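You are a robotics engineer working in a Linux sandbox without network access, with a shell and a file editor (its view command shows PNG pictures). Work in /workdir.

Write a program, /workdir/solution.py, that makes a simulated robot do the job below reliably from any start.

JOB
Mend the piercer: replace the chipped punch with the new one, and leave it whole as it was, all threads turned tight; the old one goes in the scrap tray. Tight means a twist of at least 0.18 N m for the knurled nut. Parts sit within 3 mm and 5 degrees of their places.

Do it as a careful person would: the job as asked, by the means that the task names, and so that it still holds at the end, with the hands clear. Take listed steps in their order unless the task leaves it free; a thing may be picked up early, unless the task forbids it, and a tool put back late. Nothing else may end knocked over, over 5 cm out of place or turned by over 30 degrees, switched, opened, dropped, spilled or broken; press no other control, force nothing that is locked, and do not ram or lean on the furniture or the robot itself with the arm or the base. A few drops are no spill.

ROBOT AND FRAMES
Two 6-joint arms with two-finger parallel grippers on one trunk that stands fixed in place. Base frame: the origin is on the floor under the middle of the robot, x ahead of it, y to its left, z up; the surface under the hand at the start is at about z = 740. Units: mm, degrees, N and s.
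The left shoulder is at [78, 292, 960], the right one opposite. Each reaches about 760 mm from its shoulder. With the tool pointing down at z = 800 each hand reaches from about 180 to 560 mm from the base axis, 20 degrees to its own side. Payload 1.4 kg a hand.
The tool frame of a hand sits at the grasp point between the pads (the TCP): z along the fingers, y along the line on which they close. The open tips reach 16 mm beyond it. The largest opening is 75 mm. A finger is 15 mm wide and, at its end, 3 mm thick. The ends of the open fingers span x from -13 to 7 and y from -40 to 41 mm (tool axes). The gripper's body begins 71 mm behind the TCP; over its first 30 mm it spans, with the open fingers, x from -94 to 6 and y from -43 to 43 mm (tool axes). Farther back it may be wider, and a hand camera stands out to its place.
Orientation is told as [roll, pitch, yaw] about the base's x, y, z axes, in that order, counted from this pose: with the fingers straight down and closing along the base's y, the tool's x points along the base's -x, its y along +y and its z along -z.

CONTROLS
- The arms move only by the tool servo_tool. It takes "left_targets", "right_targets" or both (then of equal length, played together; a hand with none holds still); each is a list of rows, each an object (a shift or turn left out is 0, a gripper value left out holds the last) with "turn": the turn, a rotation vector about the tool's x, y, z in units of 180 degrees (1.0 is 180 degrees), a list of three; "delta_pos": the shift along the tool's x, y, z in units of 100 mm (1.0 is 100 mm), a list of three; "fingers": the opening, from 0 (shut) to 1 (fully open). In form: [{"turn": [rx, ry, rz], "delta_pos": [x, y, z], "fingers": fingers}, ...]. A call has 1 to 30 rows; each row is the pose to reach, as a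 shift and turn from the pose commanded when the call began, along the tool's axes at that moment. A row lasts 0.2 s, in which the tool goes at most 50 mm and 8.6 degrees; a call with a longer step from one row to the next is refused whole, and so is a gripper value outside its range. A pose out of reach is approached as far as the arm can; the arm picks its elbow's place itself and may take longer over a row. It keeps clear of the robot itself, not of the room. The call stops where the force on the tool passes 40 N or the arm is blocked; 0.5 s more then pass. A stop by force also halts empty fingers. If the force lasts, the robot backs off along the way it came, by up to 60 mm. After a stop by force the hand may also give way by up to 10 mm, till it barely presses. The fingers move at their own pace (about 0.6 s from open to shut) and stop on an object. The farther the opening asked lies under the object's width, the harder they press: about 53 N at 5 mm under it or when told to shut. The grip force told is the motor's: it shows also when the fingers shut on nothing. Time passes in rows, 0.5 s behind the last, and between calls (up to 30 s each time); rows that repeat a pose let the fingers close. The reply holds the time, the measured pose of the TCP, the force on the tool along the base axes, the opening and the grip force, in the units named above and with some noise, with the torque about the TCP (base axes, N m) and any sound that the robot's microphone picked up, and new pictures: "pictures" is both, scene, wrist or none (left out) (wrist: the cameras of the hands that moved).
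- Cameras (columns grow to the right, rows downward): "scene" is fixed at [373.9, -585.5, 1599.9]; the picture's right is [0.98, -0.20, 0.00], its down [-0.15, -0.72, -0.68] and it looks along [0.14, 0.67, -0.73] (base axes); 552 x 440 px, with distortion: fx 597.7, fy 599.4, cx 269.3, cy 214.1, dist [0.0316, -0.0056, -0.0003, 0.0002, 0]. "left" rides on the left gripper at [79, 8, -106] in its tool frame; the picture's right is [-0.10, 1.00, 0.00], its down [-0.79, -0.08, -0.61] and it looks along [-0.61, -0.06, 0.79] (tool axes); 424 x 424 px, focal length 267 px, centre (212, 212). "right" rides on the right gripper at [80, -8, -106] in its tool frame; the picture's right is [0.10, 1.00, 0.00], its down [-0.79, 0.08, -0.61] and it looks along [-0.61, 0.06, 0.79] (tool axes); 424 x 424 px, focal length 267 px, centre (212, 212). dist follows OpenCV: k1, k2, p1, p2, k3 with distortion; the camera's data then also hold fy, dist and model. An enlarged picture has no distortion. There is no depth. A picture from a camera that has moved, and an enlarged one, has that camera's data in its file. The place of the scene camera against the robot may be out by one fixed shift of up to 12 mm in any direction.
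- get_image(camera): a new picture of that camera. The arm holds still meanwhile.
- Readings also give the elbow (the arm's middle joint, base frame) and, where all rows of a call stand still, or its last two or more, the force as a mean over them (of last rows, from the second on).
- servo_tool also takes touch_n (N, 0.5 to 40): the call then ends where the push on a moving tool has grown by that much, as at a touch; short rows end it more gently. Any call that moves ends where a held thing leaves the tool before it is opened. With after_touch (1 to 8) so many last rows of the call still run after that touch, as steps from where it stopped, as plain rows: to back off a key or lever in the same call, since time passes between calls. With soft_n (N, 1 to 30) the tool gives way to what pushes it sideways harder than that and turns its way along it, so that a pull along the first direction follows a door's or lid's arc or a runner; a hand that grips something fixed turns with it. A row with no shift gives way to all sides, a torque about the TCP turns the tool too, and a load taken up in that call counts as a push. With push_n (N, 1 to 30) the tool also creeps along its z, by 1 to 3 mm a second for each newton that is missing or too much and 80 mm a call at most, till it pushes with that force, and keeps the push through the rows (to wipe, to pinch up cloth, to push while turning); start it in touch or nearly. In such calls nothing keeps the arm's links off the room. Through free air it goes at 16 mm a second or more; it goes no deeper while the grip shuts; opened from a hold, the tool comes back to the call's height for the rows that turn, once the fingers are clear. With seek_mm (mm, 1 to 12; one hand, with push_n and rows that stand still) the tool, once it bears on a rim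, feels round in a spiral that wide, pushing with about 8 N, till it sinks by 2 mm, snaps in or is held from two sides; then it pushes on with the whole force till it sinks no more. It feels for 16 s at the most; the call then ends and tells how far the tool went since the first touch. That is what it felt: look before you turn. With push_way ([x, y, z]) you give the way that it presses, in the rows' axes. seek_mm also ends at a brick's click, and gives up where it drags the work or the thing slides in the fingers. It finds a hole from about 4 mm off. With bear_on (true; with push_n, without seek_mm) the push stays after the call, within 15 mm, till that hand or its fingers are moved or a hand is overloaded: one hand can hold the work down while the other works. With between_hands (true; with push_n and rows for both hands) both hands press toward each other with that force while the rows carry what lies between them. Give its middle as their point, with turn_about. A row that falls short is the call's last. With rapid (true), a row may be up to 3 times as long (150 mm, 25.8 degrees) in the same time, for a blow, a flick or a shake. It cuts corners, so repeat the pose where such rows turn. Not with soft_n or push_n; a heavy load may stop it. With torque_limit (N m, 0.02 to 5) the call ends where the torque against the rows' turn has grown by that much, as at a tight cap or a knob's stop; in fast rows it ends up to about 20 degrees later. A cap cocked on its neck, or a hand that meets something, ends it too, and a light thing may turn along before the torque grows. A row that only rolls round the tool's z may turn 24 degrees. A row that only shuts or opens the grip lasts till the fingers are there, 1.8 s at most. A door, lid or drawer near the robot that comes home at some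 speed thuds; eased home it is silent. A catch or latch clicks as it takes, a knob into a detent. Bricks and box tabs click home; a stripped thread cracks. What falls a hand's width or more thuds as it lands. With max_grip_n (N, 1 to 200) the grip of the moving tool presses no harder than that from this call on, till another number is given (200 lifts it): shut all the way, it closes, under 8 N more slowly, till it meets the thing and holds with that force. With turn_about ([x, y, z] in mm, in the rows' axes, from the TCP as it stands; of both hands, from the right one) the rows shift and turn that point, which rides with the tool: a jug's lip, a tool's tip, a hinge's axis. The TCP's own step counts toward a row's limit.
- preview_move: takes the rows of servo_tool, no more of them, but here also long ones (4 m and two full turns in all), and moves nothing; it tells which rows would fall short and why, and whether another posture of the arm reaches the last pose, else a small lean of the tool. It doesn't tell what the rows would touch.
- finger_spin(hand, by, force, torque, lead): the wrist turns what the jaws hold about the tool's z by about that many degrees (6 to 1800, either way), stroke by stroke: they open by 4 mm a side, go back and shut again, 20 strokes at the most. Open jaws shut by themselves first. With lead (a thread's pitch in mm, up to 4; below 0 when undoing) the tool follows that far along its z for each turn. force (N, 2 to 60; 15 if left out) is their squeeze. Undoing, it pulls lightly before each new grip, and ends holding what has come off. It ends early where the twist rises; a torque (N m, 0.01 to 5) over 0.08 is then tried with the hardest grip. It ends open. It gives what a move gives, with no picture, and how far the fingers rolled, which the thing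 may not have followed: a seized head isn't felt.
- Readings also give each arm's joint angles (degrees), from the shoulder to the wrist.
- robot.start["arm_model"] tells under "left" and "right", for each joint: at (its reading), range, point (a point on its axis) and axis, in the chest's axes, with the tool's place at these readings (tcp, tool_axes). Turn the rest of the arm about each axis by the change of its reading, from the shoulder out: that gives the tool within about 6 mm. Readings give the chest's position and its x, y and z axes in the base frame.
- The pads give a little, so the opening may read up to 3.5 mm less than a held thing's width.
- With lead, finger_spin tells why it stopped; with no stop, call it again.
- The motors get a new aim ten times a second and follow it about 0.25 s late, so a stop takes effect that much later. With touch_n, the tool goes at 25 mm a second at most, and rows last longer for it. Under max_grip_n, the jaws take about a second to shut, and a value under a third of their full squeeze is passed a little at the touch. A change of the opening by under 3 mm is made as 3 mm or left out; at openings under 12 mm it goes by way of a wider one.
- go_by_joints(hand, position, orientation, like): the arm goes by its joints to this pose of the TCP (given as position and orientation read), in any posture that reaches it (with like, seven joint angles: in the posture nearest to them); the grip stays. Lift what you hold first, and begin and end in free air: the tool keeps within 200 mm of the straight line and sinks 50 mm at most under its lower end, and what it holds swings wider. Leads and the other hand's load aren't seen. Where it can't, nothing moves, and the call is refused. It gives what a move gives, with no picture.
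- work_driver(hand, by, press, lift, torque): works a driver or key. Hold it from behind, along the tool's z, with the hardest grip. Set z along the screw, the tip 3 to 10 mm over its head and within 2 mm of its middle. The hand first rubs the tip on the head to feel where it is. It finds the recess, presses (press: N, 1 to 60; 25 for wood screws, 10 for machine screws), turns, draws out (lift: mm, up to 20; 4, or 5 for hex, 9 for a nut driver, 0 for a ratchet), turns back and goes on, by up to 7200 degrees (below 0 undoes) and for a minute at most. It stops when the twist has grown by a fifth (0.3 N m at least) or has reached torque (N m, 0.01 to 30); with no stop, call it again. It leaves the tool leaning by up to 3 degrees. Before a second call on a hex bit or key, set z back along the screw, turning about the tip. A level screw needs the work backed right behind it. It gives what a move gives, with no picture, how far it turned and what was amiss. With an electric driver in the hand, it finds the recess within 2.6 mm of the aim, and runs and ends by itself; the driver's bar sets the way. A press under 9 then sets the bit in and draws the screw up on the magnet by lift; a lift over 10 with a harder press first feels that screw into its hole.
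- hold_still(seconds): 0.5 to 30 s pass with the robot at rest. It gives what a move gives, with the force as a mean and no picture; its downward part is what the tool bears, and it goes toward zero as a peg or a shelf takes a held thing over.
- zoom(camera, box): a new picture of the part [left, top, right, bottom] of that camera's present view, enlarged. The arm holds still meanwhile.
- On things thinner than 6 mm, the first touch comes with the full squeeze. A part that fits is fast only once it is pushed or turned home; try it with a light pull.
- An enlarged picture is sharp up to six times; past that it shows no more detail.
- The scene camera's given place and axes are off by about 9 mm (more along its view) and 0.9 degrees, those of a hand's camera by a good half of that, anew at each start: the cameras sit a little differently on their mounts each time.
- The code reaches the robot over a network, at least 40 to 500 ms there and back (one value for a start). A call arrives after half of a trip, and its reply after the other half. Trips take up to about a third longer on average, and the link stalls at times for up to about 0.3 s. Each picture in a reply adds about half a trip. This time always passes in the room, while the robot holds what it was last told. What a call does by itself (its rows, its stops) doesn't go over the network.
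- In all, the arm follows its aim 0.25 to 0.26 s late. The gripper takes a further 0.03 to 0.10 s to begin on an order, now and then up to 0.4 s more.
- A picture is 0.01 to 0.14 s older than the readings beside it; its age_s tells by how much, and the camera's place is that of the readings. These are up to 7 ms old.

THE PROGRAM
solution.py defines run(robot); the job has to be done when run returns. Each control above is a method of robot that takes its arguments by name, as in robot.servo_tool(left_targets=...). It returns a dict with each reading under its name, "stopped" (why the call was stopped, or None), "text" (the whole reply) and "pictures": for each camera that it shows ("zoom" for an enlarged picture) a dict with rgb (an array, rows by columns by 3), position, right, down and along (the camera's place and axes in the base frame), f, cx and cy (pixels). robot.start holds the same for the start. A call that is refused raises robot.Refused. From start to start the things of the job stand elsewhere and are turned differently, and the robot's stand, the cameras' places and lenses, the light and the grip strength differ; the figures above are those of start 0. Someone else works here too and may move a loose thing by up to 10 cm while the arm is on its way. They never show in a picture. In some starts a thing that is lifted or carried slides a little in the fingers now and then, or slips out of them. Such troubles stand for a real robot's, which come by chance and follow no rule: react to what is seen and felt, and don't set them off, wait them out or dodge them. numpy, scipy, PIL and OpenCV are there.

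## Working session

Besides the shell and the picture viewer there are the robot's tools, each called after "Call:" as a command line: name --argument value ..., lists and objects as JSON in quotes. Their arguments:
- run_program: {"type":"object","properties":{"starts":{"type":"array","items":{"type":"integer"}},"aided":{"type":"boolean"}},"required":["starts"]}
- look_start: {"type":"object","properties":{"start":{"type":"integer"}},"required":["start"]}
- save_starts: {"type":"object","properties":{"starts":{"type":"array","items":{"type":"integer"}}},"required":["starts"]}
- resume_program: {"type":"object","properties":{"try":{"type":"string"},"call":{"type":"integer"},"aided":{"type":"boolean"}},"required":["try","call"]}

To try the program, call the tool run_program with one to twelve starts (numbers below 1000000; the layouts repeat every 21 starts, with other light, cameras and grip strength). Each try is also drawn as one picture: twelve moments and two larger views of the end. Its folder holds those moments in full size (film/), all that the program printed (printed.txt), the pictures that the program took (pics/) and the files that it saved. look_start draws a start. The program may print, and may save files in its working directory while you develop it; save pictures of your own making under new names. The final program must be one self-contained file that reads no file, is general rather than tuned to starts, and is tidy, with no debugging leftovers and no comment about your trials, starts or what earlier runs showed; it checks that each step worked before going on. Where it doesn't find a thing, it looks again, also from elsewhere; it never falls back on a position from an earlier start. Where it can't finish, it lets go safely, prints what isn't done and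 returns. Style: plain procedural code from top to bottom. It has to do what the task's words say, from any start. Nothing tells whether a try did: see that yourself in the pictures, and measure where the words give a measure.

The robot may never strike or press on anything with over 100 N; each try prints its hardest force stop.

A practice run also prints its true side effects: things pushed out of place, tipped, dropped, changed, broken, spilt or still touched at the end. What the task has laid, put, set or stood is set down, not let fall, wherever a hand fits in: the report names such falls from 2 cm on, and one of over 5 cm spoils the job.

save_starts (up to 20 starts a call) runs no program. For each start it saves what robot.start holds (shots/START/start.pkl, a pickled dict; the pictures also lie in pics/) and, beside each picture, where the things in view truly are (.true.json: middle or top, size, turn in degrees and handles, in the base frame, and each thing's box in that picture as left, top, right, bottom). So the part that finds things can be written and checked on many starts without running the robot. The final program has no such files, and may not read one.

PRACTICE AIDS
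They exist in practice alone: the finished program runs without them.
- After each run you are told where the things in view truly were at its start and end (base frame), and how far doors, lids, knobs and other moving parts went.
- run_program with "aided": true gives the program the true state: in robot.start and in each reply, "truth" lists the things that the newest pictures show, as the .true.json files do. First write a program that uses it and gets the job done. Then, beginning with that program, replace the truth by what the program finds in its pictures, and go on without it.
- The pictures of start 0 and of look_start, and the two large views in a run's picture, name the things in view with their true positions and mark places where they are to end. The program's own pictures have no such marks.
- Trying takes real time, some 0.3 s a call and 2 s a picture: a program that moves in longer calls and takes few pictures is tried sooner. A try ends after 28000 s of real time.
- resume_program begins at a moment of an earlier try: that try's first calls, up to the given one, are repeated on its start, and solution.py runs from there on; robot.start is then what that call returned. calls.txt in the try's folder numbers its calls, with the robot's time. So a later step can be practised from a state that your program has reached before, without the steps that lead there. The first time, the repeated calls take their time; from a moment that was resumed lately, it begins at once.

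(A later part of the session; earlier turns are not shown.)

```bash
cd /workdir && cat src/70_handle.py src/80_nuts.py src/90_run.py
```

```text
# ---------------------------------------------------------------- finding things

def survey(hand):
    """Finds the hand's camera on the hand and the holder on the bench, from one place after another."""
    arm = now[hand]
    for x, y in ((10, 40), (40, 140), (0, -80), (-50, 60)):
        travel(hand, view_pose(hand, x, y * side_of(hand)), 75)
        arm['calibrated'] = arm['calibrated'] or find_fingertips(hand)
        if arm['calibrated'] and search_holder(hand, take_picture(hand)):
            return
    raise Stuck('the %s hand does not see the punch holder' % hand)


def in_view(hand, picture, thing):
    """Whether a picture would show most of a thing, if it stood where it was last seen."""
    view = bench_in_camera(hand)
    points = carry(view, edge_points([(thing['solids'], thing['pose'])])[::5])
    hidden = cast(in_front(hand), rays_through(picture, project(picture, points)))[2] >= 0
    return (in_picture(picture, points) & ~hidden).mean() > 0.8


def confirm(hand, picture, thing, reach):
    """Whether a picture shows a thing about where it should be; if so, its pose is corrected."""
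    turning = 0.1 if len(thing['turns']) > 1 else 8
    pose, score = sight(hand, picture, thing, thing['pose'], firm(8, 8, 2, 0.5, 0.5, turning), reach)
    dbg2('confirm', thing['name'], score, pose[:3, 3])
    if score > SEEN:
        thing['pose'] = pose
    return score > SEEN


def review(hand, picture):
    """Searches a picture for the loose things that are missing, or are no longer where they were."""
    for thing in now['things'].values():
        moved = thing['place'] == 'board' and in_view(hand, picture, thing) and not confirm(hand, picture, thing, 12)
        if moved or not thing['place']:
            search(hand, picture, thing)


def locate(thing):
    """Looks for a thing whose place is not known, from one place after another, and first where it is most likely."""
    spots = [(x, y) for x in (45, -80) for y in (-190, -70, 70, 190)]
    for x, y in sorted(spots, key=lambda spot: np.linalg.norm(thing['pose'][:2, 3] - spot)):
        if thing['place']:
            break
        hand = min(HANDS, key=lambda hand: abs(heading(hand, (x, y, 0))) + 360 * bool(now[hand]['held']))
        travel(hand, view_pose(hand, x, y), 75)
        review(hand, look(hand))
    if not thing['place']:
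        raise Stuck('the %s is not to be found' % thing['name'])


# ---------------------------------------------------------------- taking and putting

def holding(hand):
    """Whether the fingers still have their thing; if not, its place is no longer known."""
    thing = now[hand]['held']
    if thing and opening(hand) < thing['width'] - 5:
        dbg('LOST', thing['name'])
        thing.update(place=None, pose=level(tool_pose(hand) @ thing['grip']))
        now[hand]['held'] = None
    return bool(now[hand]['held'])


def shut_on(hand, thing):
    """Shuts the fingers on a thing that stands between them, and says whether they have it."""
    set_fingers(hand, 0, max_grip_n=200)
    if not -4 < opening(hand) - thing['width'] < 2:
        set_fingers(hand, thing['width'] + SPARE)
        return False
    thing['grip'] = inverse(tool_pose(hand)) @ level(thing['pose'])
    thing['grip'][1, 3] = 0
    thing['place'], now[hand]['held'] = 'hand', thing
    now[hand]['empty sag'] = now[hand]['sag']
    return True


def let_go(hand, place):
    arm = now[hand]
    thing, arm['held'], arm['sag'] = arm['held'], None, arm['empty sag']
    thing.update(place=place, pose=level(tool_pose(hand) @ thing['grip']))
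    relax(hand)
    set_fingers(hand, thing['width'] + SPARE)


def reach_for(hand, thing, grip):
    """Brings the open fingers round a thing, looking on the way; says whether the thing is there."""
    travel(hand, level(thing['pose']) @ inverse(grip), thing['width'] + SPARE)
    for reach, height in ((14, thing['height'] - thing['depth'] + 5), (6, 0), (4, 0), (4, 0), (4, 0), (4, 0)):
        if not confirm(hand, look(hand), thing, reach):
            return False
        goal = raised(level(thing['pose']) @ inverse(grip), height)
        off = outer_gap(goal, tool_pose(hand))
        dbg2('reach', off)
        if height == 0 and np.hypot(*off[:2]) < 2.5 and abs(off[2]) < 2:
            break
        move(hand, *([raised(goal, 9)] if off[2] < 9 else []), goal, stride=6)
    return True


def load_off(hand, target):
    """How far the held thing is from a target."""
    return outer_gap(target, tool_pose(hand) @ now[hand]['held']['grip'])


def lower(hand, target, beyond):
    """Lowers the held thing straight down onto a target, aiming somewhat beyond it."""
    goal = target @ inverse(now[hand]['held']['grip'])
    return follow(hand, [raised(goal, z) for z in np.arange(-beyond, load_off(hand, target)[2], 2.5)[::-1]], trust=0)


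def feel_in(hand):
    """Feels round with the held thing till it sinks into its place."""
    down = tool_pose(hand)[:3, :3].T @ -UP
    send(hand, [now[hand]['aim']] * 2, push_n=10, seek_mm=4, push_way=down.tolist())
    lose_aim(hand)


def fit_in(hand, thing, target):
    """Brings the held thing over its place on the holder and fits it there; says whether it is down."""
    hover = raised(target, thing['rim'] - target[2, 3] + 6)
    for _ in range(6):
        settle(hand, hover @ inverse(thing['grip']))
        look(hand)
        sight_grip(hand)
        off = load_off(hand, hover)
        dbg('hover', off[:3], np.degrees(off[3:]))
        if np.hypot(*off[:2]) < 1.2 and abs(off[2]) < 3:
            break
    snapshot('hover')
    lower(hand, target, 8)
    look(hand)
    sight_grip(hand)
    off = load_off(hand, target)
    dbg('lowered', off[:3], np.degrees(off[3:]), now['reading'][hand + '_force'])
    for _ in range(2):
        if off[2] > 2:
            relax(hand)
            feel_in(hand)
            look(hand)
            sight_grip(hand)
            off = load_off(hand, target)
            dbg('felt', off[:3], np.degrees(off[3:]), now['reading'][hand + '_force'])
    return off[2] < 2


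def set_down(hand, thing, target):
    """Lowers the held thing till the board or the tray bears it; says whether it does."""
    move(hand, raised(target, 12) @ inverse(thing['grip']), stride=8)
    for beyond in (10, 20):
        lower(hand, target, beyond)
        dbg('set down', load_off(hand, target)[:3], now['reading'][hand + '_force'])
        if load_off(hand, target)[2] > 5 - beyond:
            return True
    return False


def put(hand, thing, destination):
    """Takes the held thing to its destination and lets go of it there; says whether it is there."""
    target = easiest(hand, thing, destination(thing), thing['grip'])[1]
    travel(hand, target @ inverse(thing['grip']))
    if not holding(hand):
        return False
    picture = look(hand)
    sight_grip(hand)
    on_holder = destination is on_the_holder
    if not on_holder:
        review(hand, picture)
        if np.linalg.norm(destination(thing)[:2, 3] - target[:2, 3]) > 15:
            return False
    if not (fit_in if on_holder else set_down)(hand, thing, target):
        raise Stuck('not down')
    let_go(hand, 'holder' if on_holder else 'board')
    rise(hand)
    if not confirm(hand, look(hand), thing, 8):
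        thing['place'] = None
    dbg('put', thing['name'], thing['place'], thing['pose'][:3, 3])
    return bool(thing['place'])


def on_the_holder(thing):
    return thing['seat']


def on_the_strip(thing):
    return free_spot(thing, thing['aside'])


def in_the_tray(thing):
    locate(now['things']['tray'])
    return upright(*now['things']['tray']['pose'][:2, 3], 4)


def bring(thing, destination):
    """Brings a thing to a destination, by way of the board's near strip if one hand does not reach both ends."""
    for _ in range(8):
        hand = next((hand for hand in HANDS if now[hand]['held'] is thing), None)
        if not hand:
            locate(thing)
            value, hand, grip, start = plan_move(thing, destination(thing))
            if value < -0.1:
                value, hand, grip, start = plan_move(thing, on_the_strip(thing))
            dbg('plan', thing['name'], round(value, 2), hand, 'tilt', round(lean_of(grip @ frame(axes=FINGERS_DOWN))), 'yaw', round(yaw_of(start @ inverse(grip))))
            thing['pose'] = start
            if not (reach_for(hand, thing, grip) and shut_on(hand, thing)):
                dbg('MISSED', thing['name'], opening(hand))
                thing['place'] = None
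                continue
            dbg('took', opening(hand), gap(grip, thing['grip'])[:3])
            snapshot('took')
        direct = easiest(hand, thing, destination(thing), thing['grip'])[0] > 0.1
        if put(hand, thing, destination if direct else on_the_strip) and (direct or destination is on_the_strip):
            snapshot('put ' + thing['name'])
            return
    raise Stuck('the %s could not be brought to its place' % thing['name'])


# ---------------------------------------------------------------- the nuts

def on_stud(nut, yaw, height=0.0):
    return upright(*nut['seat'][:2, 3], nut['pose'][2, 3] + height, yaw)


def plan_strokes(nut):
    """The hand, its grip and the ends of its swing for turning a nut on its stud."""
    points, best = edge_points(standing(nut)), (-np.inf,)
    points = points[points[:, 2] > PLATE_TOP + 2]
    for tilt in range(5, 36, 5):
        for hand in HANDS:
            facing, ends = heading(hand, nut['seat'][:3, 3]), []
            for way in (-10, 10):
                yaw = facing
                while abs(yaw - facing) < 85 and ease(hand, on_stud(nut, yaw + way) @ inverse(grip_of(nut, tilt)), nut['width'] + SPARE, points) > 0.6:
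                    yaw += way
                ends.append(yaw)
            best = max(best, (ends[1] - ends[0] - 3 * tilt, hand, tilt, *ends))
    _, hand, tilt, low, high = best
    dbg('strokes', hand, tilt, low, high)
    nut['grip'] = grip_of(nut, tilt)
    return hand, low, high


def swing(hand, nut, start, end, height=0.0):
    """Turns the hand, and the nut in it, from one yaw to another."""
    yaws = np.linspace(start, end, 1 + int(np.ceil(abs(end - start) / 7.5)))[1:]
    return follow(hand, [on_stud(nut, yaw, height) @ inverse(nut['grip']) for yaw in yaws], trust=0)


def swing_back(hand, nut, start, end):
    """Opens the fingers and turns them round the nut for a new grip, on which they come down from above."""
    set_fingers(hand, nut['width'] + SPARE)
    yaws = np.linspace(start, end, 1 + int(np.ceil(abs(end - start) / 7.5)))[1:]
    path = [on_stud(nut, yaw, min(10, 2 * k)) for k, yaw in enumerate(yaws)] + [on_stud(nut, end, z) for z in (7, 4, 2, 0)]
    follow(hand, [pose @ inverse(nut['grip']) for pose in path], trust=0.5)


def gauge(hand, nut):
    """Measures how high a nut sits on its stud; says whether it is there."""
    guess = on_stud(nut, yaw_of(nut['pose']))
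    pose, score = sight(hand, look(hand), nut, guess, firm(0.2, 0.2, 5, 0.5, 0.5, 0.1))
    nut['pose'] = raised(guess, pose[2, 3] - guess[2, 3]) if score > SEEN else guess
    dbg2('gauge', round(nut['pose'][2, 3], 2), round(score, 2), gap(nut['pose'] @ inverse(nut['grip']), tool_pose(hand))[:3])
    return score > SEEN


def unscrew(nut):
    """Turns a nut off its thread and lifts it from the stud."""
    hand, low, high = plan_strokes(nut)
    nut['pose'] = on_stud(nut, low)
    reach_for(hand, nut, nut['grip'])
    for k in range(40):
        if not gauge(hand, nut):
            raise Stuck('nut gone')
        set_fingers(hand, 0, max_grip_n=40)
        swing(hand, nut, low, high)
        if nut['pose'][2, 3] > THREAD_TOP - 0.5:
            pose, start = upright(*nut['seat'][:3, 3], high), tool_pose(hand)
            move(hand, raised(pose, 14) @ inverse(nut['grip']), stride=3, trust=0)
            dbg('pulled', k, nut['pose'][2, 3], tool_pose(hand)[2, 3] - start[2, 3])
            if tool_pose(hand)[2, 3] - start[2, 3] > 7:
                nut['pose'] = tool_pose(hand) @ inverse(start) @ pose
                return shut_on(hand, nut)
            move(hand, pose @ inverse(nut['grip']), stride=5, trust=0)
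        swing_back(hand, nut, high, low)
    raise Stuck('the %s does not come off' % nut['name'])


def twist(hand):
    return now['reading'][hand + '_wrist_torque'][2]


def screw_on(nut):
    """Runs a nut down its stud and tightens it."""
    hand, low, high = plan_strokes(nut)
    nut['pose'] = on_stud(nut, high)
    reach_for(hand, nut, nut['grip'])
    seated = False
    for k in range(40):
        if not gauge(hand, nut):
            raise Stuck('nut gone')
        if nut['pose'][2, 3] > PLATE_TOP + 0.35 and not seated:
            set_fingers(hand, 0, max_grip_n=25)
            swing(hand, nut, high, low, -1.0)
            dbg2('twist', twist(hand))
            seated = twist(hand) > 0.2 and nut['pose'][2, 3] < PLATE_TOP + 1.5
        else:
            set_fingers(hand, 0, max_grip_n=200)
            twists = []
            for yaw in np.arange(high, low + 5, -6):
                swing(hand, nut, yaw, yaw - 6)
                twists.append(twist(hand))
                if twist(hand) > 0.38:
                    break
            dbg('twists', k, nut['pose'][2, 3], twists)
            if twists[-1] > 0.38:
                set_fingers(hand, nut['width'] + SPARE)
                gauge(hand, nut)
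                dbg('tight', nut['pose'][2, 3])
                return
        swing_back(hand, nut, low, high)
    raise Stuck('the %s does not go tight' % nut['name'])


# ---------------------------------------------------------------- the job

def add_thing(name, solids, place, pose, **traits):
    height = edge_points([(solids, np.eye(4))])[:, 2].max()
    now['things'][name] = {'name': name, 'solids': solids, 'place': place, 'pose': pose, 'height': height, 'sides': [0],
                           'turns': range(0, 360, 15), 'stances': [np.eye(4)], **traits}


def flat(span, step):
    return [upright(0, 0, 0, yaw) for yaw in np.arange(-span / 2, span / 2, step)]


def get_ready(robot):
    now.update(robot=robot, reading=robot.start, things={})
    pocket = upright(0, 0, POCKET_FLOOR)
    add_thing('tray', TRAY, None, upright(30, 200), turns=[0], stances=flat(180, 12))
    add_thing('stand', STAND, None, upright(30, -200), turns=[0], stances=flat(90, 15))
    add_thing('new punch', NEW_PUNCH, None, upright(30, -200), width=17.6, depth=22, seat=pocket, rim=BLOCK_TOP, aside=-150)
    add_thing('chipped punch', OLD_PUNCH, 'holder', pocket, width=17.6, depth=22, aside=150)
    add_thing('plate', PLATE, 'holder', upright(0, 0, BLOCK_TOP), width=44, depth=1.5, seat=upright(0, 0, BLOCK_TOP), rim=PUNCH_TOP,
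              aside=0, sides=[-90, 90], turns=[0], stances=flat(180, 5))
    for side, y in zip(('right', 'left'), STUDS):
        add_thing(side + ' nut', NUT, 'holder', upright(0, y, PLATE_TOP), width=26, depth=4.0, seat=upright(0, y, THREAD_TOP), rim=STUD_TOP,
                  aside=1.85 * y)
    for hand in HANDS:
        set_up_arm(hand, robot.start)
        lens = robot.start['pictures'][hand]
        now[hand].update(lens=lens, camera=camera_in_tool(hand, lens), calibrated=False, parked=False, bench=upright(500, 0, 752),
                         doubt=np.diag(np.r_[np.radians([1.5, 3, 3, 4, 2, 2]), 40, 40, 6, np.radians(10)] ** 2))
    for hand, y in zip(HANDS, (190, -190)):
        survey(hand)
        travel(hand, view_pose(hand, 30, y))
        review(hand, look(hand))
    locate(now['things']['tray'])
    locate(now['things']['new punch'])


def mend():
    things = now['things']
    nuts = [things['right nut'], things['left nut']]
    for nut in nuts:
        unscrew(nut)
        bring(nut, on_the_strip)
    bring(things['plate'], on_the_strip)
    bring(things['chipped punch'], in_the_tray)
    bring(things['new punch'], on_the_holder)
    bring(things['plate'], on_the_holder)
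    for nut in nuts[::-1]:
        bring(nut, on_the_holder)
        screw_on(nut)
    for hand in HANDS:
        park(hand)
```

```bash
cd /workdir && cat dev/harness.py dev/base.py dev/full.py dev/lib.py dev/p1.py dev/e14.py dev/sub.py dev/a13.py; ls runs | tail -20
```

```text
# ======== dev harness
import pickle as _pk, copy as _cp, traceback as _tb, sys as _sys, time as _time
_T0=_time.time(); _LOG=[]; _OUT=open('log.txt','w'); _N=[0]; _SNAP={}
np.set_printoptions(precision=2,suppress=True,linewidth=220)
def dbg(*a):
    print('[%d t%.0f w%.0f]'%(_N[0],now['reading']['t'] if 'reading' in now else 0,_time.time()-_T0),*a,file=_OUT,flush=True); dbg2(*a)
_OUT2=open('all.txt','w')
def dbg2(*a): print('[%d]'%_N[0],*a,file=_OUT2,flush=True)
def snapshot(name=''):
    _SNAP[_N[0]]=_cp.deepcopy({k:v for k,v in now.items() if k!='robot'}); dbg('SNAP',name)
class _Spy:
    def __init__(s,r): s._r=r; s.start=r.start; s.Refused=r.Refused
    def __getattr__(s,n):
        f=getattr(s._r,n)
        def g(**kw):
            r=f(**kw); _N[0]+=1
            if r.get('stopped'): dbg('STOPPED',n,r['stopped'])
            extra=[l for l in r['text'].split('\n') if l and not l.startswith(('t:','left_','right_','chest','left joints','right joints','taken')) and 'an f, cx' not in l]
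            if extra: dbg('TEXT',extra)
            _LOG.append((n,{k:v for k,v in kw.items() if not k.endswith('targets')},{k:v for k,v in r.items() if k not in('pictures','text')}))
            return r
        return g
def draw(picture,things,others=(),scale=2):
    im=cv2.resize(picture['rgb'][:,:,::-1],None,fx=scale,fy=scale,interpolation=cv2.INTER_CUBIC)
    pts,_,_=visible_edges(picture,things,list(others))
    for p in (project(picture,pts)+0.5)*scale-0.5: cv2.circle(im,(int(p[0]*16),int(p[1]*16)),12,(0,255,0),-1,cv2.LINE_AA,4)
    return im
_fit=fit; _FITS=[]
def _name(group):
    for k,v in globals().items():
        if v is group[0][0] and k.isupper(): return k
    return 'other'
def fit(picture,group,guess,others,firmness,reach=0.0,tries=2):
    f=_fit(picture,group,guess,others,firmness,reach,tries)
    g=gap(guess,f['pose']); g[3:]*=57.3
    dbg2('  fit#%d'%len(_FITS),_name(group),'sc %.2f n %d'%(f['score'],f['count']),g.round(1))
    _FITS.append(dict(call=_N[0],name=_name(group),picture=picture,group=group,guess=guess,others=others,firmness=firmness,reach=reach,tries=tries,found=f))
    return f
def _wrap(body):
    def run(robot):
        try: body(_Spy(robot))
        except Exception: _tb.print_exc(file=_OUT); print('EXC',_tb.format_exc().strip().split('\n')[-1][:150])
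        _pk.dump(dict(log=_LOG,fits=_FITS,snap=_SNAP),open('log.pkl','wb')); _OUT.flush()
    return run
def restore(robot,run,call):
    now.update(_pk.load(open(f'/workdir/runs/{run}/log.pkl','rb'))['snap'][call]); now['robot']=robot; now['reading']=robot.start; _N[0]=call
    for t in now['things'].values(): t['solids']=dict(tray=TRAY,stand=STAND,plate=PLATE,nut=NUT).get(t['name'].split()[-1],NEW_PUNCH if 'new' in t['name'] else OLD_PUNCH)
def err(hand,goal):
    e=outer_gap(goal,tool_pose(hand)); e[3:]*=57.3; return e.round(1)
def state():
    for t in now['things'].values(): dbg('  ',t['name'],t['place'],t['pose'][:3,3],'yaw %.0f lean %.1f'%(yaw_of(t['pose']),lean_of(t['pose'])))
def body(robot):
    get_ready(robot); state(); snapshot('ready')
    mend(); state(); print('DONE t=%.0f calls=%d'%(now['reading']['t'],_N[0]))
run=_wrap(body)
import sys,glob,json,pickle,os
sys.path.insert(0,'/workdir/dev')
exec(''.join(open(f).read() for f in sorted(glob.glob('/workdir/src/*.py'))))
from tile import tile
np.set_printoptions(precision=2,suppress=True,linewidth=220)
def loadpic(p):
    d=json.load(open(p[:-4]+'.json')); d['rgb']=cv2.imread(p)[:,:,::-1].copy(); return d
def loadlog(run): return pickle.load(open(f'/workdir/runs/{run}/log.pkl','rb'))
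def draw(picture,things,others=(),scale=2,size=12):
    im=cv2.resize(picture['rgb'][:,:,::-1],None,fx=scale,fy=scale,interpolation=cv2.INTER_CUBIC)
    pts,_,_=visible_edges(picture,things,list(others))
    for p in (project(picture,pts)+0.5)*scale-0.5: cv2.circle(im,(int(p[0]*16),int(p[1]*16)),size,(0,255,0),-1,cv2.LINE_AA,4)
    return im
def show(ims,cols,size=None,labels=None,name='a'):
    cv2.imwrite(f'/workdir/mine/{name}.png',tile(ims,cols,(size,size) if size else None,labels))
def all_points(things):
    return np.vstack([carry(pose,outline(s,inverse(pose)[:3,3])[:,:3]) for s,pose in things])
def bundle(items,G,free,iters=5,prior=2.0,widths=(2.5,1.5,1.0)):
    """items: dicts picture, model(G)->group, pose, others(G), firmness"""
    G=dict(G); G0=dict(G)
    for it in range(iters):
        A=np.eye(len(free))/prior**2; b=np.array([G0[k]-G[k] for k in free])/prior**2; scs=[]; cache={}
        def M(model,k):
            if (id(model),k) not in cache: cache[id(model),k]=model(G if k is None else {**G,k:G[k]+0.002})
            return cache[id(model),k]
        for item in items:
            pic=item['picture']; group=M(item['model'],None); F=item.get('firmness',firm(30,30,30,6,6,6)); oth=item.get('others',[])
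            f=snap(pic,group,item['pose'],oth,item['pose'],F,widths); T=item['pose']=f['pose']; scs.append(f['score'])
            pts,nrm,con=visible_edges(pic,placed(group,T),oth); P=all_points(placed(group,T))
            idx=np.array([np.argmin(((P-p)**2).sum(1)) for p in pts])
            px=project(pic,pts); off,st=nearby_edges(smooth(pic,0.7),px,nrm,con,2.5*widths[0]+1)
            wd=widths[0] if it<iters-2 else widths[-1]
            m=st*np.exp(-0.5*(off/wd)**2); w=m/(m.sum(1,keepdims=True)+0.15); r=(w*off).sum(1)/(w.sum(1)+1e-9); w=w.sum(1)
            bs=np.c_[nrm,-(nrm*pts[:,:2]).sum(1)/pts[:,2]]*(pic['f']/pts[:,2:])@T[:3,:3]
            Jp=np.c_[bs,np.cross(carry(inverse(T),pts),bs)]; Jg=[]
            for k in free:
                Pk=all_points(placed(M(item['model'],k),T))
                Jg.append(((project(pic,Pk[idx])-px)*nrm).sum(1)/0.002 if len(Pk)==len(P) else 0*r)
            Jg=np.array(Jg).T; s=np.sqrt(w)[:,None]; Jp=Jp*s;Jg=Jg*s;r=r*s[:,0]
            Q=np.eye(len(r))-Jp@np.linalg.solve(Jp.T@Jp+F,Jp.T)
            A+=Jg.T@Q@Jg; b+=Jg.T@Q@r
        d=np.linalg.solve(A,b)
        for k,x in zip(free,d): G[k]+=np.clip(x,-1,1)
        print(it,'%.3f'%np.mean(scs),{k:round(float(G[k]),2) for k in free})
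    print('sd',dict(zip(free,np.sqrt(np.diag(np.linalg.inv(A))).round(2))))
    return G
def dbg(*a): pass
def dbg2(*a): pass
def snapshot(*a): pass
def drawq(picture,things,others=(),scale=3,crop=None):
    im=cv2.resize(picture['rgb'][:,:,::-1],None,fx=scale,fy=scale,interpolation=cv2.INTER_CUBIC)
    g=min(3,130/np.median(im)); im=np.clip(im*g,0,255).astype(np.uint8)
    pts,n,c=visible_edges(picture,things,list(others)); px=project(picture,pts)
    off,st=nearby_edges(smooth(picture,0.7),px,n,c,3.5); m=(st*np.exp(-0.5*off**2)).max(1)
    for p,q in zip((px+0.5)*scale-0.5,m): cv2.circle(im,(int(p[0]*16),int(p[1]*16)),18,(0,255,0) if q>0.6 else (255,255,0) if q>0.3 else (0,0,255),-1,cv2.LINE_AA,4)
    if crop:
        a=np.maximum((px.min(0)-crop)*scale,0).astype(int); b=((px.max(0)+crop)*scale).astype(int); im=im[a[1]:b[1],a[0]:b[0]]
    return im
def refit(f): return fit(f['picture'],f['group'],f['guess'],f['others'],f['firmness'],f['reach'],f['tries'])
def drawf(f,g=None,scale=3,crop=10): return drawq(f['picture'],placed(f['group'],(g or f['found'])['pose']),f['others'],scale,crop)
exec(open('/workdir/dev/lib.py').read())
import time
src=open('/workdir/src/90_run.py').read()
def setup(s):
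    class R: start=pickle.load(open(f'/workdir/shots/{s}/start.pkl','rb'))
    code=src[:src.index("    for hand, y in zip(HANDS, (190")]
    exec(code,globals()); get_ready(R)
    T={t['name']:t for t in json.load(open(f'/workdir/shots/{s}/pics/000_scene.true.json'))['things']}
    h=np.r_[T['retainer plate']['centre'][:2],752]
    for hand in HANDS: now[hand]['bench']=upright(*h)
    for n,m in (('new punch','new punch'),('tray','scrap tray'),('stand','punch stand')):
        if m in T:
            c=T[m].get('centre',T[m].get('top')); now['things'][n].update(place='board',pose=upright(c[0]-h[0],c[1]-h[1],0,T[m]['yaw']+90 if n!='new punch' else 0))
    return h
def dbg(*a): print('   ',*a)
def pl(thing,dest):
    t=time.time(); value,hand,grip,start=plan_move(thing,dest(thing)); tg=easiest(hand,thing,dest(thing),grip)[1]
    print('   %-13s %-13s %.2f %s tilt %.0f yaw %.0f -> %.0f at %s  (%.1fs)'%(thing['name'],dest.__name__,value,hand,lean_of(grip@frame(axes=FINGERS_DOWN)),yaw_of(start@inverse(grip)),yaw_of(tg@inverse(grip)),tg[:2,3],time.time()-t))
    thing.update(pose=tg,place='holder' if dest is on_the_holder else 'board')
if __name__=='__main__':
  for s in map(int,sys.argv[1:]):
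    print(s,setup(s)); T=now['things']
    for n in ('right nut','left nut'):
        plan_strokes(T[n]); pl(T[n],on_the_strip)
    pl(T['plate'],on_the_strip); pl(T['chipped punch'],in_the_tray); pl(T['new punch'],on_the_holder); pl(T['plate'],on_the_holder)
    for n in ('left nut','right nut'): pl(T[n],on_the_holder)
def body(robot):
    now.update(robot=robot, reading=robot.start, things={})
    for hand in HANDS:
        set_up_arm(hand, robot.start); now[hand].update(bench=upright(500,0,752),parked=False)
    rng=np.random.default_rng(1); R=[]
    S=np.array([1,1,1,-1,1,1.]); hand='left'
    for tilt in (13,20,35):
        pt=(0,0,70+22); pose=hand_pose(pt,heading(hand,pt)-20,tilt)
        travel(hand,pose); now[hand]['agreed']=False; rise(hand)
        q0=joints_for(hand,pose,read_joints(hand))[0]; dbg(hand,np.degrees(q0))
        side=np.radians([1,0,0,0,1,1.])
        for name in ('j0.3','j0.6','z3','z6','z12'):
            for k in range(7):
                goal=q0+np.radians(rng.uniform(-0.3,0.3,6)); G=forward(hand,goal)[0]
                if name[0]=='j':
                    r=float(name[1:]); n=int(np.ceil(4.2/r)); path=[forward(hand,goal-np.radians(a*r*S))[0] for a in [n/2,n,n]+list(range(n-1,-1,-1))]
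                else:
                    r=float(name[1:]); n=int(np.ceil(42/r)); path=[raised(forward(hand,goal-side*min(2.4,0.6*a))[0],a*r) for a in [n/2,n,n]+list(range(n-1,-1,-1))]
                send(hand,path)
                q=read_joints(hand); r=now['reading']
                if k==0: now['reading']=robot.hold_still(seconds=2); dbg(name,'creep',np.degrees(read_joints(hand)-q))
                R.append((hand,name+'_%d'%np.degrees(q0[2]).round(-1),goal,q,forward(hand,q)[1],np.r_[r[hand+'_force'],r[hand+'_wrist_torque']],goal))
    _pk.dump(R,open('R.pkl','wb'))
run=_wrap(body)
def sub(p,a,b,n=1):
    p='/workdir/src/'+p if '/' not in p else p
    s=open(p).read(); assert a in s,(p,a); open(p,'w').write(s.replace(a,b) if n==0 else s.replace(a,b,n))
def cut(p,a,b,new):
    p='/workdir/src/'+p if '/' not in p else p
    s=open(p).read(); i=s.index(a); j=s.index(b,i+1) if b else len(s); open(p,'w').write(s[:i]+new+s[j:])
import pickle,numpy as np,sys
np.set_printoptions(precision=2,suppress=True,linewidth=220)
runs=sys.argv[1:]
A={r:pickle.load(open(f'/workdir/runs/{r}/R.pkl','rb')) for r in runs}
names=list(dict.fromkeys(x[1] for x in A[runs[0]]))
for n in names:
    sd=[];xyz=[];mean=[]
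    for r in runs:
        for h in ('left','right'):
            X=[x for x in A[r] if x[0]==h and x[1]==n]
            if not X: continue
            e=np.array([x[2]-x[3] for x in X]); c=np.array([x[4][:3]@(x[2]-x[3]) for x in X])
            sd.append(np.degrees(e.std(0,ddof=1))); xyz.append(c.std(0,ddof=1)); mean.append(np.degrees(e.mean(0)))
    print('%-10s'%n,'joint sd',np.sqrt(np.mean(np.square(sd),0)),'xyz sd',np.sqrt(np.mean(np.square(xyz),0)),'worst',np.max(xyz,0),'mean',np.mean(mean,0),'+-',np.std(mean,0))
015_start0
016_start0
016_start2
016_start5
017_start0
017_start11
017_start19
018_start0
018_start18
018_start19
018_start2
019_start0
019_start18
019_start19
019_start2
020_start0
020_start19
020_start2
021_start0
021_start19
```

```bash
cd /workdir && ls runs/019_start0 runs/019_start0/film; cat runs/019_start0/log.txt; cat runs/019_start0/printed.txt | tail -30
```

```text
runs/019_start0:
all.txt
calls.txt
film
film.png
log.pkl
log.txt
pics
printed.txt
solution.py

runs/019_start0/film:
00_0s.png
01_58s.png
02_114s.png
03_186s.png
04_304s.png
05_470s.png
06_649s.png
07_846s.png
08_1044s.png
09_1293s.png
10_1594s.png
11_1909s.png
[1 t1 w1] agree [0. 0. 0.] [0. 0. 0.]
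[3 t5 w3] agree [0. 0. 0.] [0.  0.1 0. ]
[11 t20 w17] search tray 0.796449231211934 [ 28.7  205.21  -0.08]
[11 t20 w18] search stand 0.14946811390889056 [136.7  249.09   0.2 ]
[11 t20 w18] search new punch 0 None
[20 t41 w36] search stand 0.8549274662410347 [  39.52 -200.64   -0.19]
[20 t41 w36] search new punch 0.6767897683294306 [ 107.51 -244.55   -0.12]
[20 t41 w36]    tray board [ 28.7  205.21  -0.08] yaw -90 lean 0.1
[20 t41 w36]    stand board [  39.52 -200.64   -0.19] yaw -0 lean 0.1
[20 t41 w36]    new punch board [ 107.51 -244.55   -0.12] yaw -0 lean 0.1
[20 t41 w36]    chipped punch holder [ 0.  0. 12.] yaw -0 lean 0.0
[20 t41 w36]    plate holder [ 0.  0. 20.] yaw -0 lean 0.0
[20 t41 w36]    right nut holder [  0. -84.  30.] yaw -0 lean 0.0
[20 t41 w36]    left nut holder [ 0. 84. 30.] yaw -0 lean 0.0
[20 t41 w36] SNAP ready
[20 t41 w37] strokes right 15 -14.38619188262441 105.61380811737558
[142 t346 w404] pulled 18 37.2677520717089 9.627117073274576
[151 t366 w430] set down [-1.51 -1.81 -1.45] [-2.1, -2.8, 8.8]
[156 t374 w438] put right nut board [-104.67 -162.03   -2.21]
[156 t374 w438] SNAP put right nut
[156 t374 w438] strokes left 5 -37.633913577095896 72.3660864229041
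[294 t717 w882] pulled 20 37.42060846942255 13.76866010116862
[303 t737 w905] set down [-0.95  1.07 -1.51] [-0.6, -0.2, 10.0]
[308 t745 w911] put left nut board [-106.09  161.23   -2.41]
[308 t745 w911] SNAP put left nut
[308 t745 w912] plan plate 0.72 left tilt 10 yaw -90
[321 t769 w935] took 43.8 [-0.    1.09  0.92]
[321 t769 w935] SNAP took
[330 t790 w965] set down [ 1.14  0.49 -1.67] [0.7, -1.4, 1.5]
[335 t798 w972] put plate board [-105.37   -0.75   -0.06]
[335 t798 w972] SNAP put plate
[335 t798 w973] plan chipped punch 0.72 left tilt 10 yaw -90
[351 t826 w990] took 17.0 [-1.24  0.   -0.65]
[351 t826 w990] SNAP took
[359 t845 w1010] set down [-0.82  0.71  0.83] [0.4, -0.9, 6.5]
[364 t852 w1016] put chipped punch board [ 26.68 205.44   5.46]
[364 t852 w1016] SNAP put chipped punch
[364 t852 w1020] plan new punch 0.6 right tilt 25 yaw 15
[375 t876 w1034] took 17.0 [0.91 0.   5.86]
[375 t876 w1034] SNAP took
[386 t896 w1056] hover [-0.02  0.05 -6.92] [-0.03  0.01  0.18]
[391 t903 w1063] hover [-1.62 -1.76 -5.41] [-0.59  0.35  0.01]
[396 t911 w1071] hover [-1.37  0.85  3.83] [ 0.55 -0.02  0.08]
[401 t918 w1083] hover [-0.37 -0.69 -6.54] [-1.21  0.63 -0.07]
[406 t926 w1091] hover [-0.35 -0.67  3.71] [ 0.17 -0.14  0.11]
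[411 t933 w1099] hover [ 0.87  1.5  -1.52] [ 0.13  0.09 -0.05]
[411 t933 w1099] SNAP hover
[416 t941 w1111] lowered [-0.06  0.76  0.39] [-0.02 -0.46 -0.31] [2.2, 1.1, 2.3]
[421 t949 w1117] put new punch holder [-0.38 -1.21 12.76]
[421 t949 w1117] SNAP put new punch
[421 t949 w1118] plan plate 0.72 left tilt 10 yaw -90
[435 t977 w1144] took 43.8 [-0.    1.74  0.07]
[435 t977 w1144] SNAP took
[447 t999 w1169] hover [-0.08  0.42 -7.23] [-0.24  1.    0.06]
[452 t1006 w1177] hover [-0.75  2.11  2.95] [ 0.46 -0.22 -0.12]
[457 t1014 w1186] hover [-0.84  0.35 -1.05] [0.1  0.29 0.02]
[457 t1014 w1186] SNAP hover
[462 t1025 w1205] lowered [ 3.8   7.65 42.62] [ 4.08 -1.63  0.8 ] [-1.8, 0.3, 12.3]
[464 t1028 w1230] STOPPED servo_tool stopped in row 2 (left hand): it sank and bears again, or is held from two sides; the commanded pose is now the measured one
[464 t1028 w1230] TEXT ['the left tool went since the first touch: [-1.7, 2.8, -45.7]', 'stopped in row 2 (left hand): it sank and bears again, or is held from two sides; the commanded pose is now the measured one']
[468 t1044 w1238] felt [0.61 0.2  2.12] [ 0.63 -2.24  0.12] [1.4, -1.5, 0.3]
[470 t1046 w1270] TEXT ['the left tool went since the first touch: [0.1, -0.1, -0.1]']
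[474 t1066 w1277] felt [ 0.52 -0.51  1.32] [ 0.21 -2.18 -0.51] [-1.4, 0.0, 3.9]
[479 t1077 w1286] agree [ 6.2 -4.1 36.4] [ -0.62   0.71 -12.12]
[481 t1079 w1288] put plate holder [ 0.29 -0.57 20.56]
[481 t1079 w1288] SNAP put plate
[481 t1079 w1290] plan left nut 0.87 left tilt 10 yaw -15
[497 t1111 w1311] took 24.8 [-0.28  0.    1.45]
[497 t1111 w1311] SNAP took
[508 t1130 w1335] hover [-0.46  0.57  0.04] [-0.18 -1.14  0.02]
[508 t1130 w1335] SNAP hover
[513 t1138 w1351] lowered [-2.32 -0.26  9.34] [ 0.02  0.13 -0.08] [1.2, 1.1, 9.4]
[515 t1140 w1390] TEXT ['the left tool went since the first touch: [0.5, 0.0, -0.1]']
[519 t1162 w1400] felt [-0.8  -1.    9.17] [-0.74 -1.53 -0.55] [-0.2, 0.1, 7.2]
[521 t1164 w1411] STOPPED servo_tool stopped in row 2 (left hand): it sank and bears again, or is held from two sides; the commanded pose is now the measured one
[521 t1164 w1411] TEXT ['the left tool went since the first touch: [1.2, 0.5, -8.7]', 'stopped in row 2 (left hand): it sank and bears again, or is held from two sides; the commanded pose is now the measured one']
[525 t1173 w1420] felt [ 0.54 -0.4   0.51] [-0.15 -0.29 -0.53] [0.0, 0.4, 0.5]
[529 t1180 w1427] agree [ 0.3 -0.4  4.8] [ -2.24   0.47 -10.93]
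[531 t1182 w1429] put left nut holder [ 0.32 83.69 37.57]
[531 t1182 w1429] SNAP put left nut
[531 t1182 w1429] strokes left 5 -108.28900245620451 71.71099754379549
[626 t1461 w1741] twists 13 30.29251133440414 [0.18, 0.45]
[629 t1464 w1745] tight 30.141129837884634
[629 t1464 w1745] plan right nut 0.8 right tilt 15 yaw 30
[651 t1507 w1787] took 24.0 [-1.3   0.   -2.13]
[651 t1507 w1787] SNAP took
[662 t1526 w1809] hover [-1.5   2.33 -3.75] [0.01 0.18 0.19]
[667 t1534 w1818] hover [ 0.2   1.41 -1.13] [0.36 0.29 0.2 ]
[672 t1542 w1826] hover [-0.97 -0.12  0.7 ] [ 0.06 -0.3  -0.32]
[672 t1542 w1826] SNAP hover
[677 t1550 w1838] lowered [0.23 0.37 3.65] [-0.1  -0.28  0.13] [-0.2, 0.2, -0.1]
[679 t1552 w1874] TEXT ['the right tool went since the first touch: [0.3, 0.1, 0.2]']
[683 t1574 w1881] felt [ 0.2   0.04 -0.09] [0.04 0.16 0.44] [-3.7, -1.7, 7.8]
[689 t1586 w1891] agree [ 5.7  2.5 33.1] [ -2.32   0.27 -12.73]
[691 t1588 w1893] put right nut holder [  0.4  -84.07  36.89]
[691 t1588 w1893] SNAP put right nut
[691 t1588 w1894] strokes right 20 -36.94100545896302 103.05899454103698
[808 t1898 w2217] twists 16 30.29281471467894 [0.29, 0.3, 0.18, 0.22, 0.37, 0.46]
[811 t1901 w2222] tight 30.306475963480025
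[813 t1909 w2226]    tray board [ 30.05 206.02   1.23] yaw -90 lean 0.2
[813 t1909 w2226]    stand board [  41.24 -200.07   -1.77] yaw -0 lean 0.2
[813 t1909 w2226]    new punch holder [-0.38 -1.21 12.76] yaw 75 lean 0.1
[813 t1909 w2226]    chipped punch board [ 26.68 205.44   5.46] yaw 0 lean 0.0
[813 t1909 w2226]    plate holder [ 0.29 -0.57 20.56] yaw -0 lean 0.2
[813 t1909 w2226]    right nut holder [  0.   -84.    30.31] yaw 103 lean 0.0
[813 t1909 w2226]    left nut holder [ 0.   84.   30.14] yaw 72 lean 0.0
DONE t=1909 calls=813
```

View /workdir/runs/019_start0/film.png

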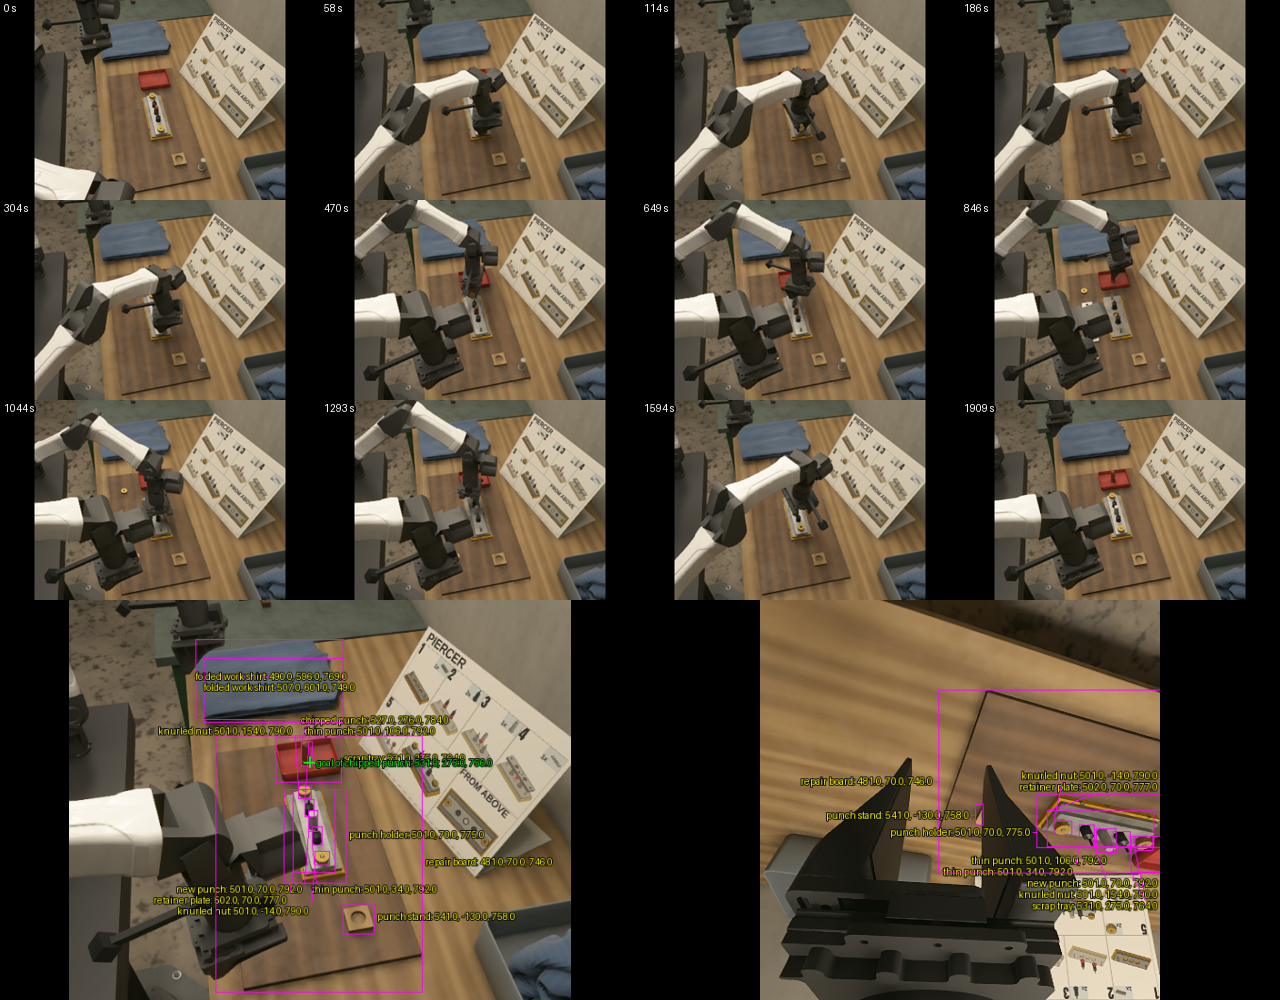

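```bash
cd /workdir && cat shots/0/pics/000_scene.true.json | head -c 3000; echo; cat runs/019_start0/printed.txt; head -5 runs/019_start0/calls.txt; cat runs/019_start2/log.txt | tail -30
```

```text
{"time_s": 0.0, "things": [{"name": "thin punch", "centre": [501.0, 106.0, 792.0], "size": [24.0, 24.0, 56.0], "yaw": -90.0, "tilt": 0, "foot_top_z": [764.0, 820.0], "box": [259, 219, 269, 238]}, {"name": "thin punch", "centre": [501.0, 34.0, 792.0], "size": [24.0, 24.0, 56.0], "yaw": -90.0, "tilt": 0, "foot_top_z": [764.0, 820.0], "box": [267, 250, 278, 269]}, {"name": "new punch", "centre": [608.0, -174.0, 780.0], "size": [24.0, 24.0, 56.0], "yaw": -130.0, "tilt": 0, "foot_top_z": [752.0, 808.0], "box": [359, 348, 376, 377]}, {"name": "retainer plate", "centre": [501.0, 70.0, 777.0], "size": [196.0, 44.0, 10.0], "yaw": -90.0, "tilt": 0, "foot_top_z": [772.0, 782.0], "box": [246, 208, 292, 299]}, {"name": "knurled nut", "centre": [501.0, 154.0, 790.0], "size": [26.0, 26.0, 15.0], "yaw": -90.0, "tilt": 0, "foot_top_z": [782.0, 797.0], "box": [252, 204, 266, 218]}, {"name": "knurled nut", "centre": [501.0, -14.0, 790.0], "size": [26.0, 26.0, 15.0], "yaw": -90.0, "tilt": 0, "foot_top_z": [782.0, 797.0], "box": [270, 276, 286, 291]}, {"name": "chipped punch", "centre": [501.0, 70.0, 792.0], "size": [24.0, 24.0, 56.0], "yaw": -90.0, "tilt": 0, "foot_top_z": [764.0, 820.0], "box": [263, 231, 273, 254]}, {"name": "scrap tray", "top": [531.0, 275.0, 756.0], "size": [90.0, 120.0], "yaw": 90.0}, {"name": "repair board", "centre": [481.0, 70.0, 746.0], "size": [560.0, 300.0, 12.0], "yaw": -90.0, "tilt": 0, "foot_top_z": [740.0, 752.0], "box": [161, 149, 388, 425]}, {"name": "punch holder", "centre": [501.0, 70.0, 775.0], "size": [210.0, 80.0, 46.0], "yaw": -90.0, "tilt": 0, "foot_top_z":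 [752.0, 798.0], "box": [236, 208, 304, 311]}, {"name": "scrap tray", "centre": [531.0, 275.0, 764.0], "size": [100.0, 130.0, 25.0], "yaw": -90.0, "tilt": 0, "foot_top_z": [752.0, 777.0], "box": [227, 151, 299, 200]}, {"name": "punch stand", "centre": [541.0, -130.0, 758.0], "size": [44.0, 44.0, 12.0], "yaw": -90.0, "tilt": 0, "foot_top_z": [752.0, 764.0], "box": [301, 335, 335, 368]}]}
DONE t=1909 calls=813
1 1.0 s go_by_joints
2 3.5 s servo_tool
3 4.7 s go_by_joints
4 8.0 s servo_tool
5 9.5 s hold_still
[318 t768 w994] SNAP put plate
[318 t768 w997] plan chipped punch 0.52 left tilt 30 yaw -75
[329 t790 w1011] took 16.8 [ 1.26  0.   -0.7 ]
[329 t790 w1011] SNAP took
[337 t807 w1030] set down [ 4.45 -1.08 -0.28] [-0.9, 0.6, 3.4]
[342 t814 w1036] put chipped punch None [ 35.67 203.86   3.72]
[345 t818 w1039] search chipped punch 0 None
[348 t823 w1042] search chipped punch 0 None
[352 t832 w1048] search chipped punch 0 None
[355 t837 w1052] search chipped punch 0 None
[358 t843 w1056] search chipped punch 0 None
[361 t848 w1060] search chipped punch 0 None
[364 t854 w1065] search chipped punch 0 None
[367 t859 w1068] search chipped punch 0 None
Traceback (most recent call last):
  File "solution.py", line 1263, in run
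    try: body(_Spy(robot))
         ~~~~^^^^^^^^^^^^^
  File "solution.py", line 1276, in body
    mend(); state(); print('DONE t=%.0f calls=%d'%(now['reading']['t'],_N[0]))
    ~~~~^^
  File "solution.py", line 1214, in mend
    bring(things['chipped punch'], in_the_tray)
    ~~~~~^^^^^^^^^^^^^^^^^^^^^^^^^^^^^^^^^^^^^^
  File "solution.py", line 1045, in bring
    locate(thing)
    ~~~~~~^^^^^^^
  File "solution.py", line 896, in locate
    raise Stuck('the %s is not to be found' % thing['name'])
<run_path>.Stuck: the chipped punch is not to be found
```

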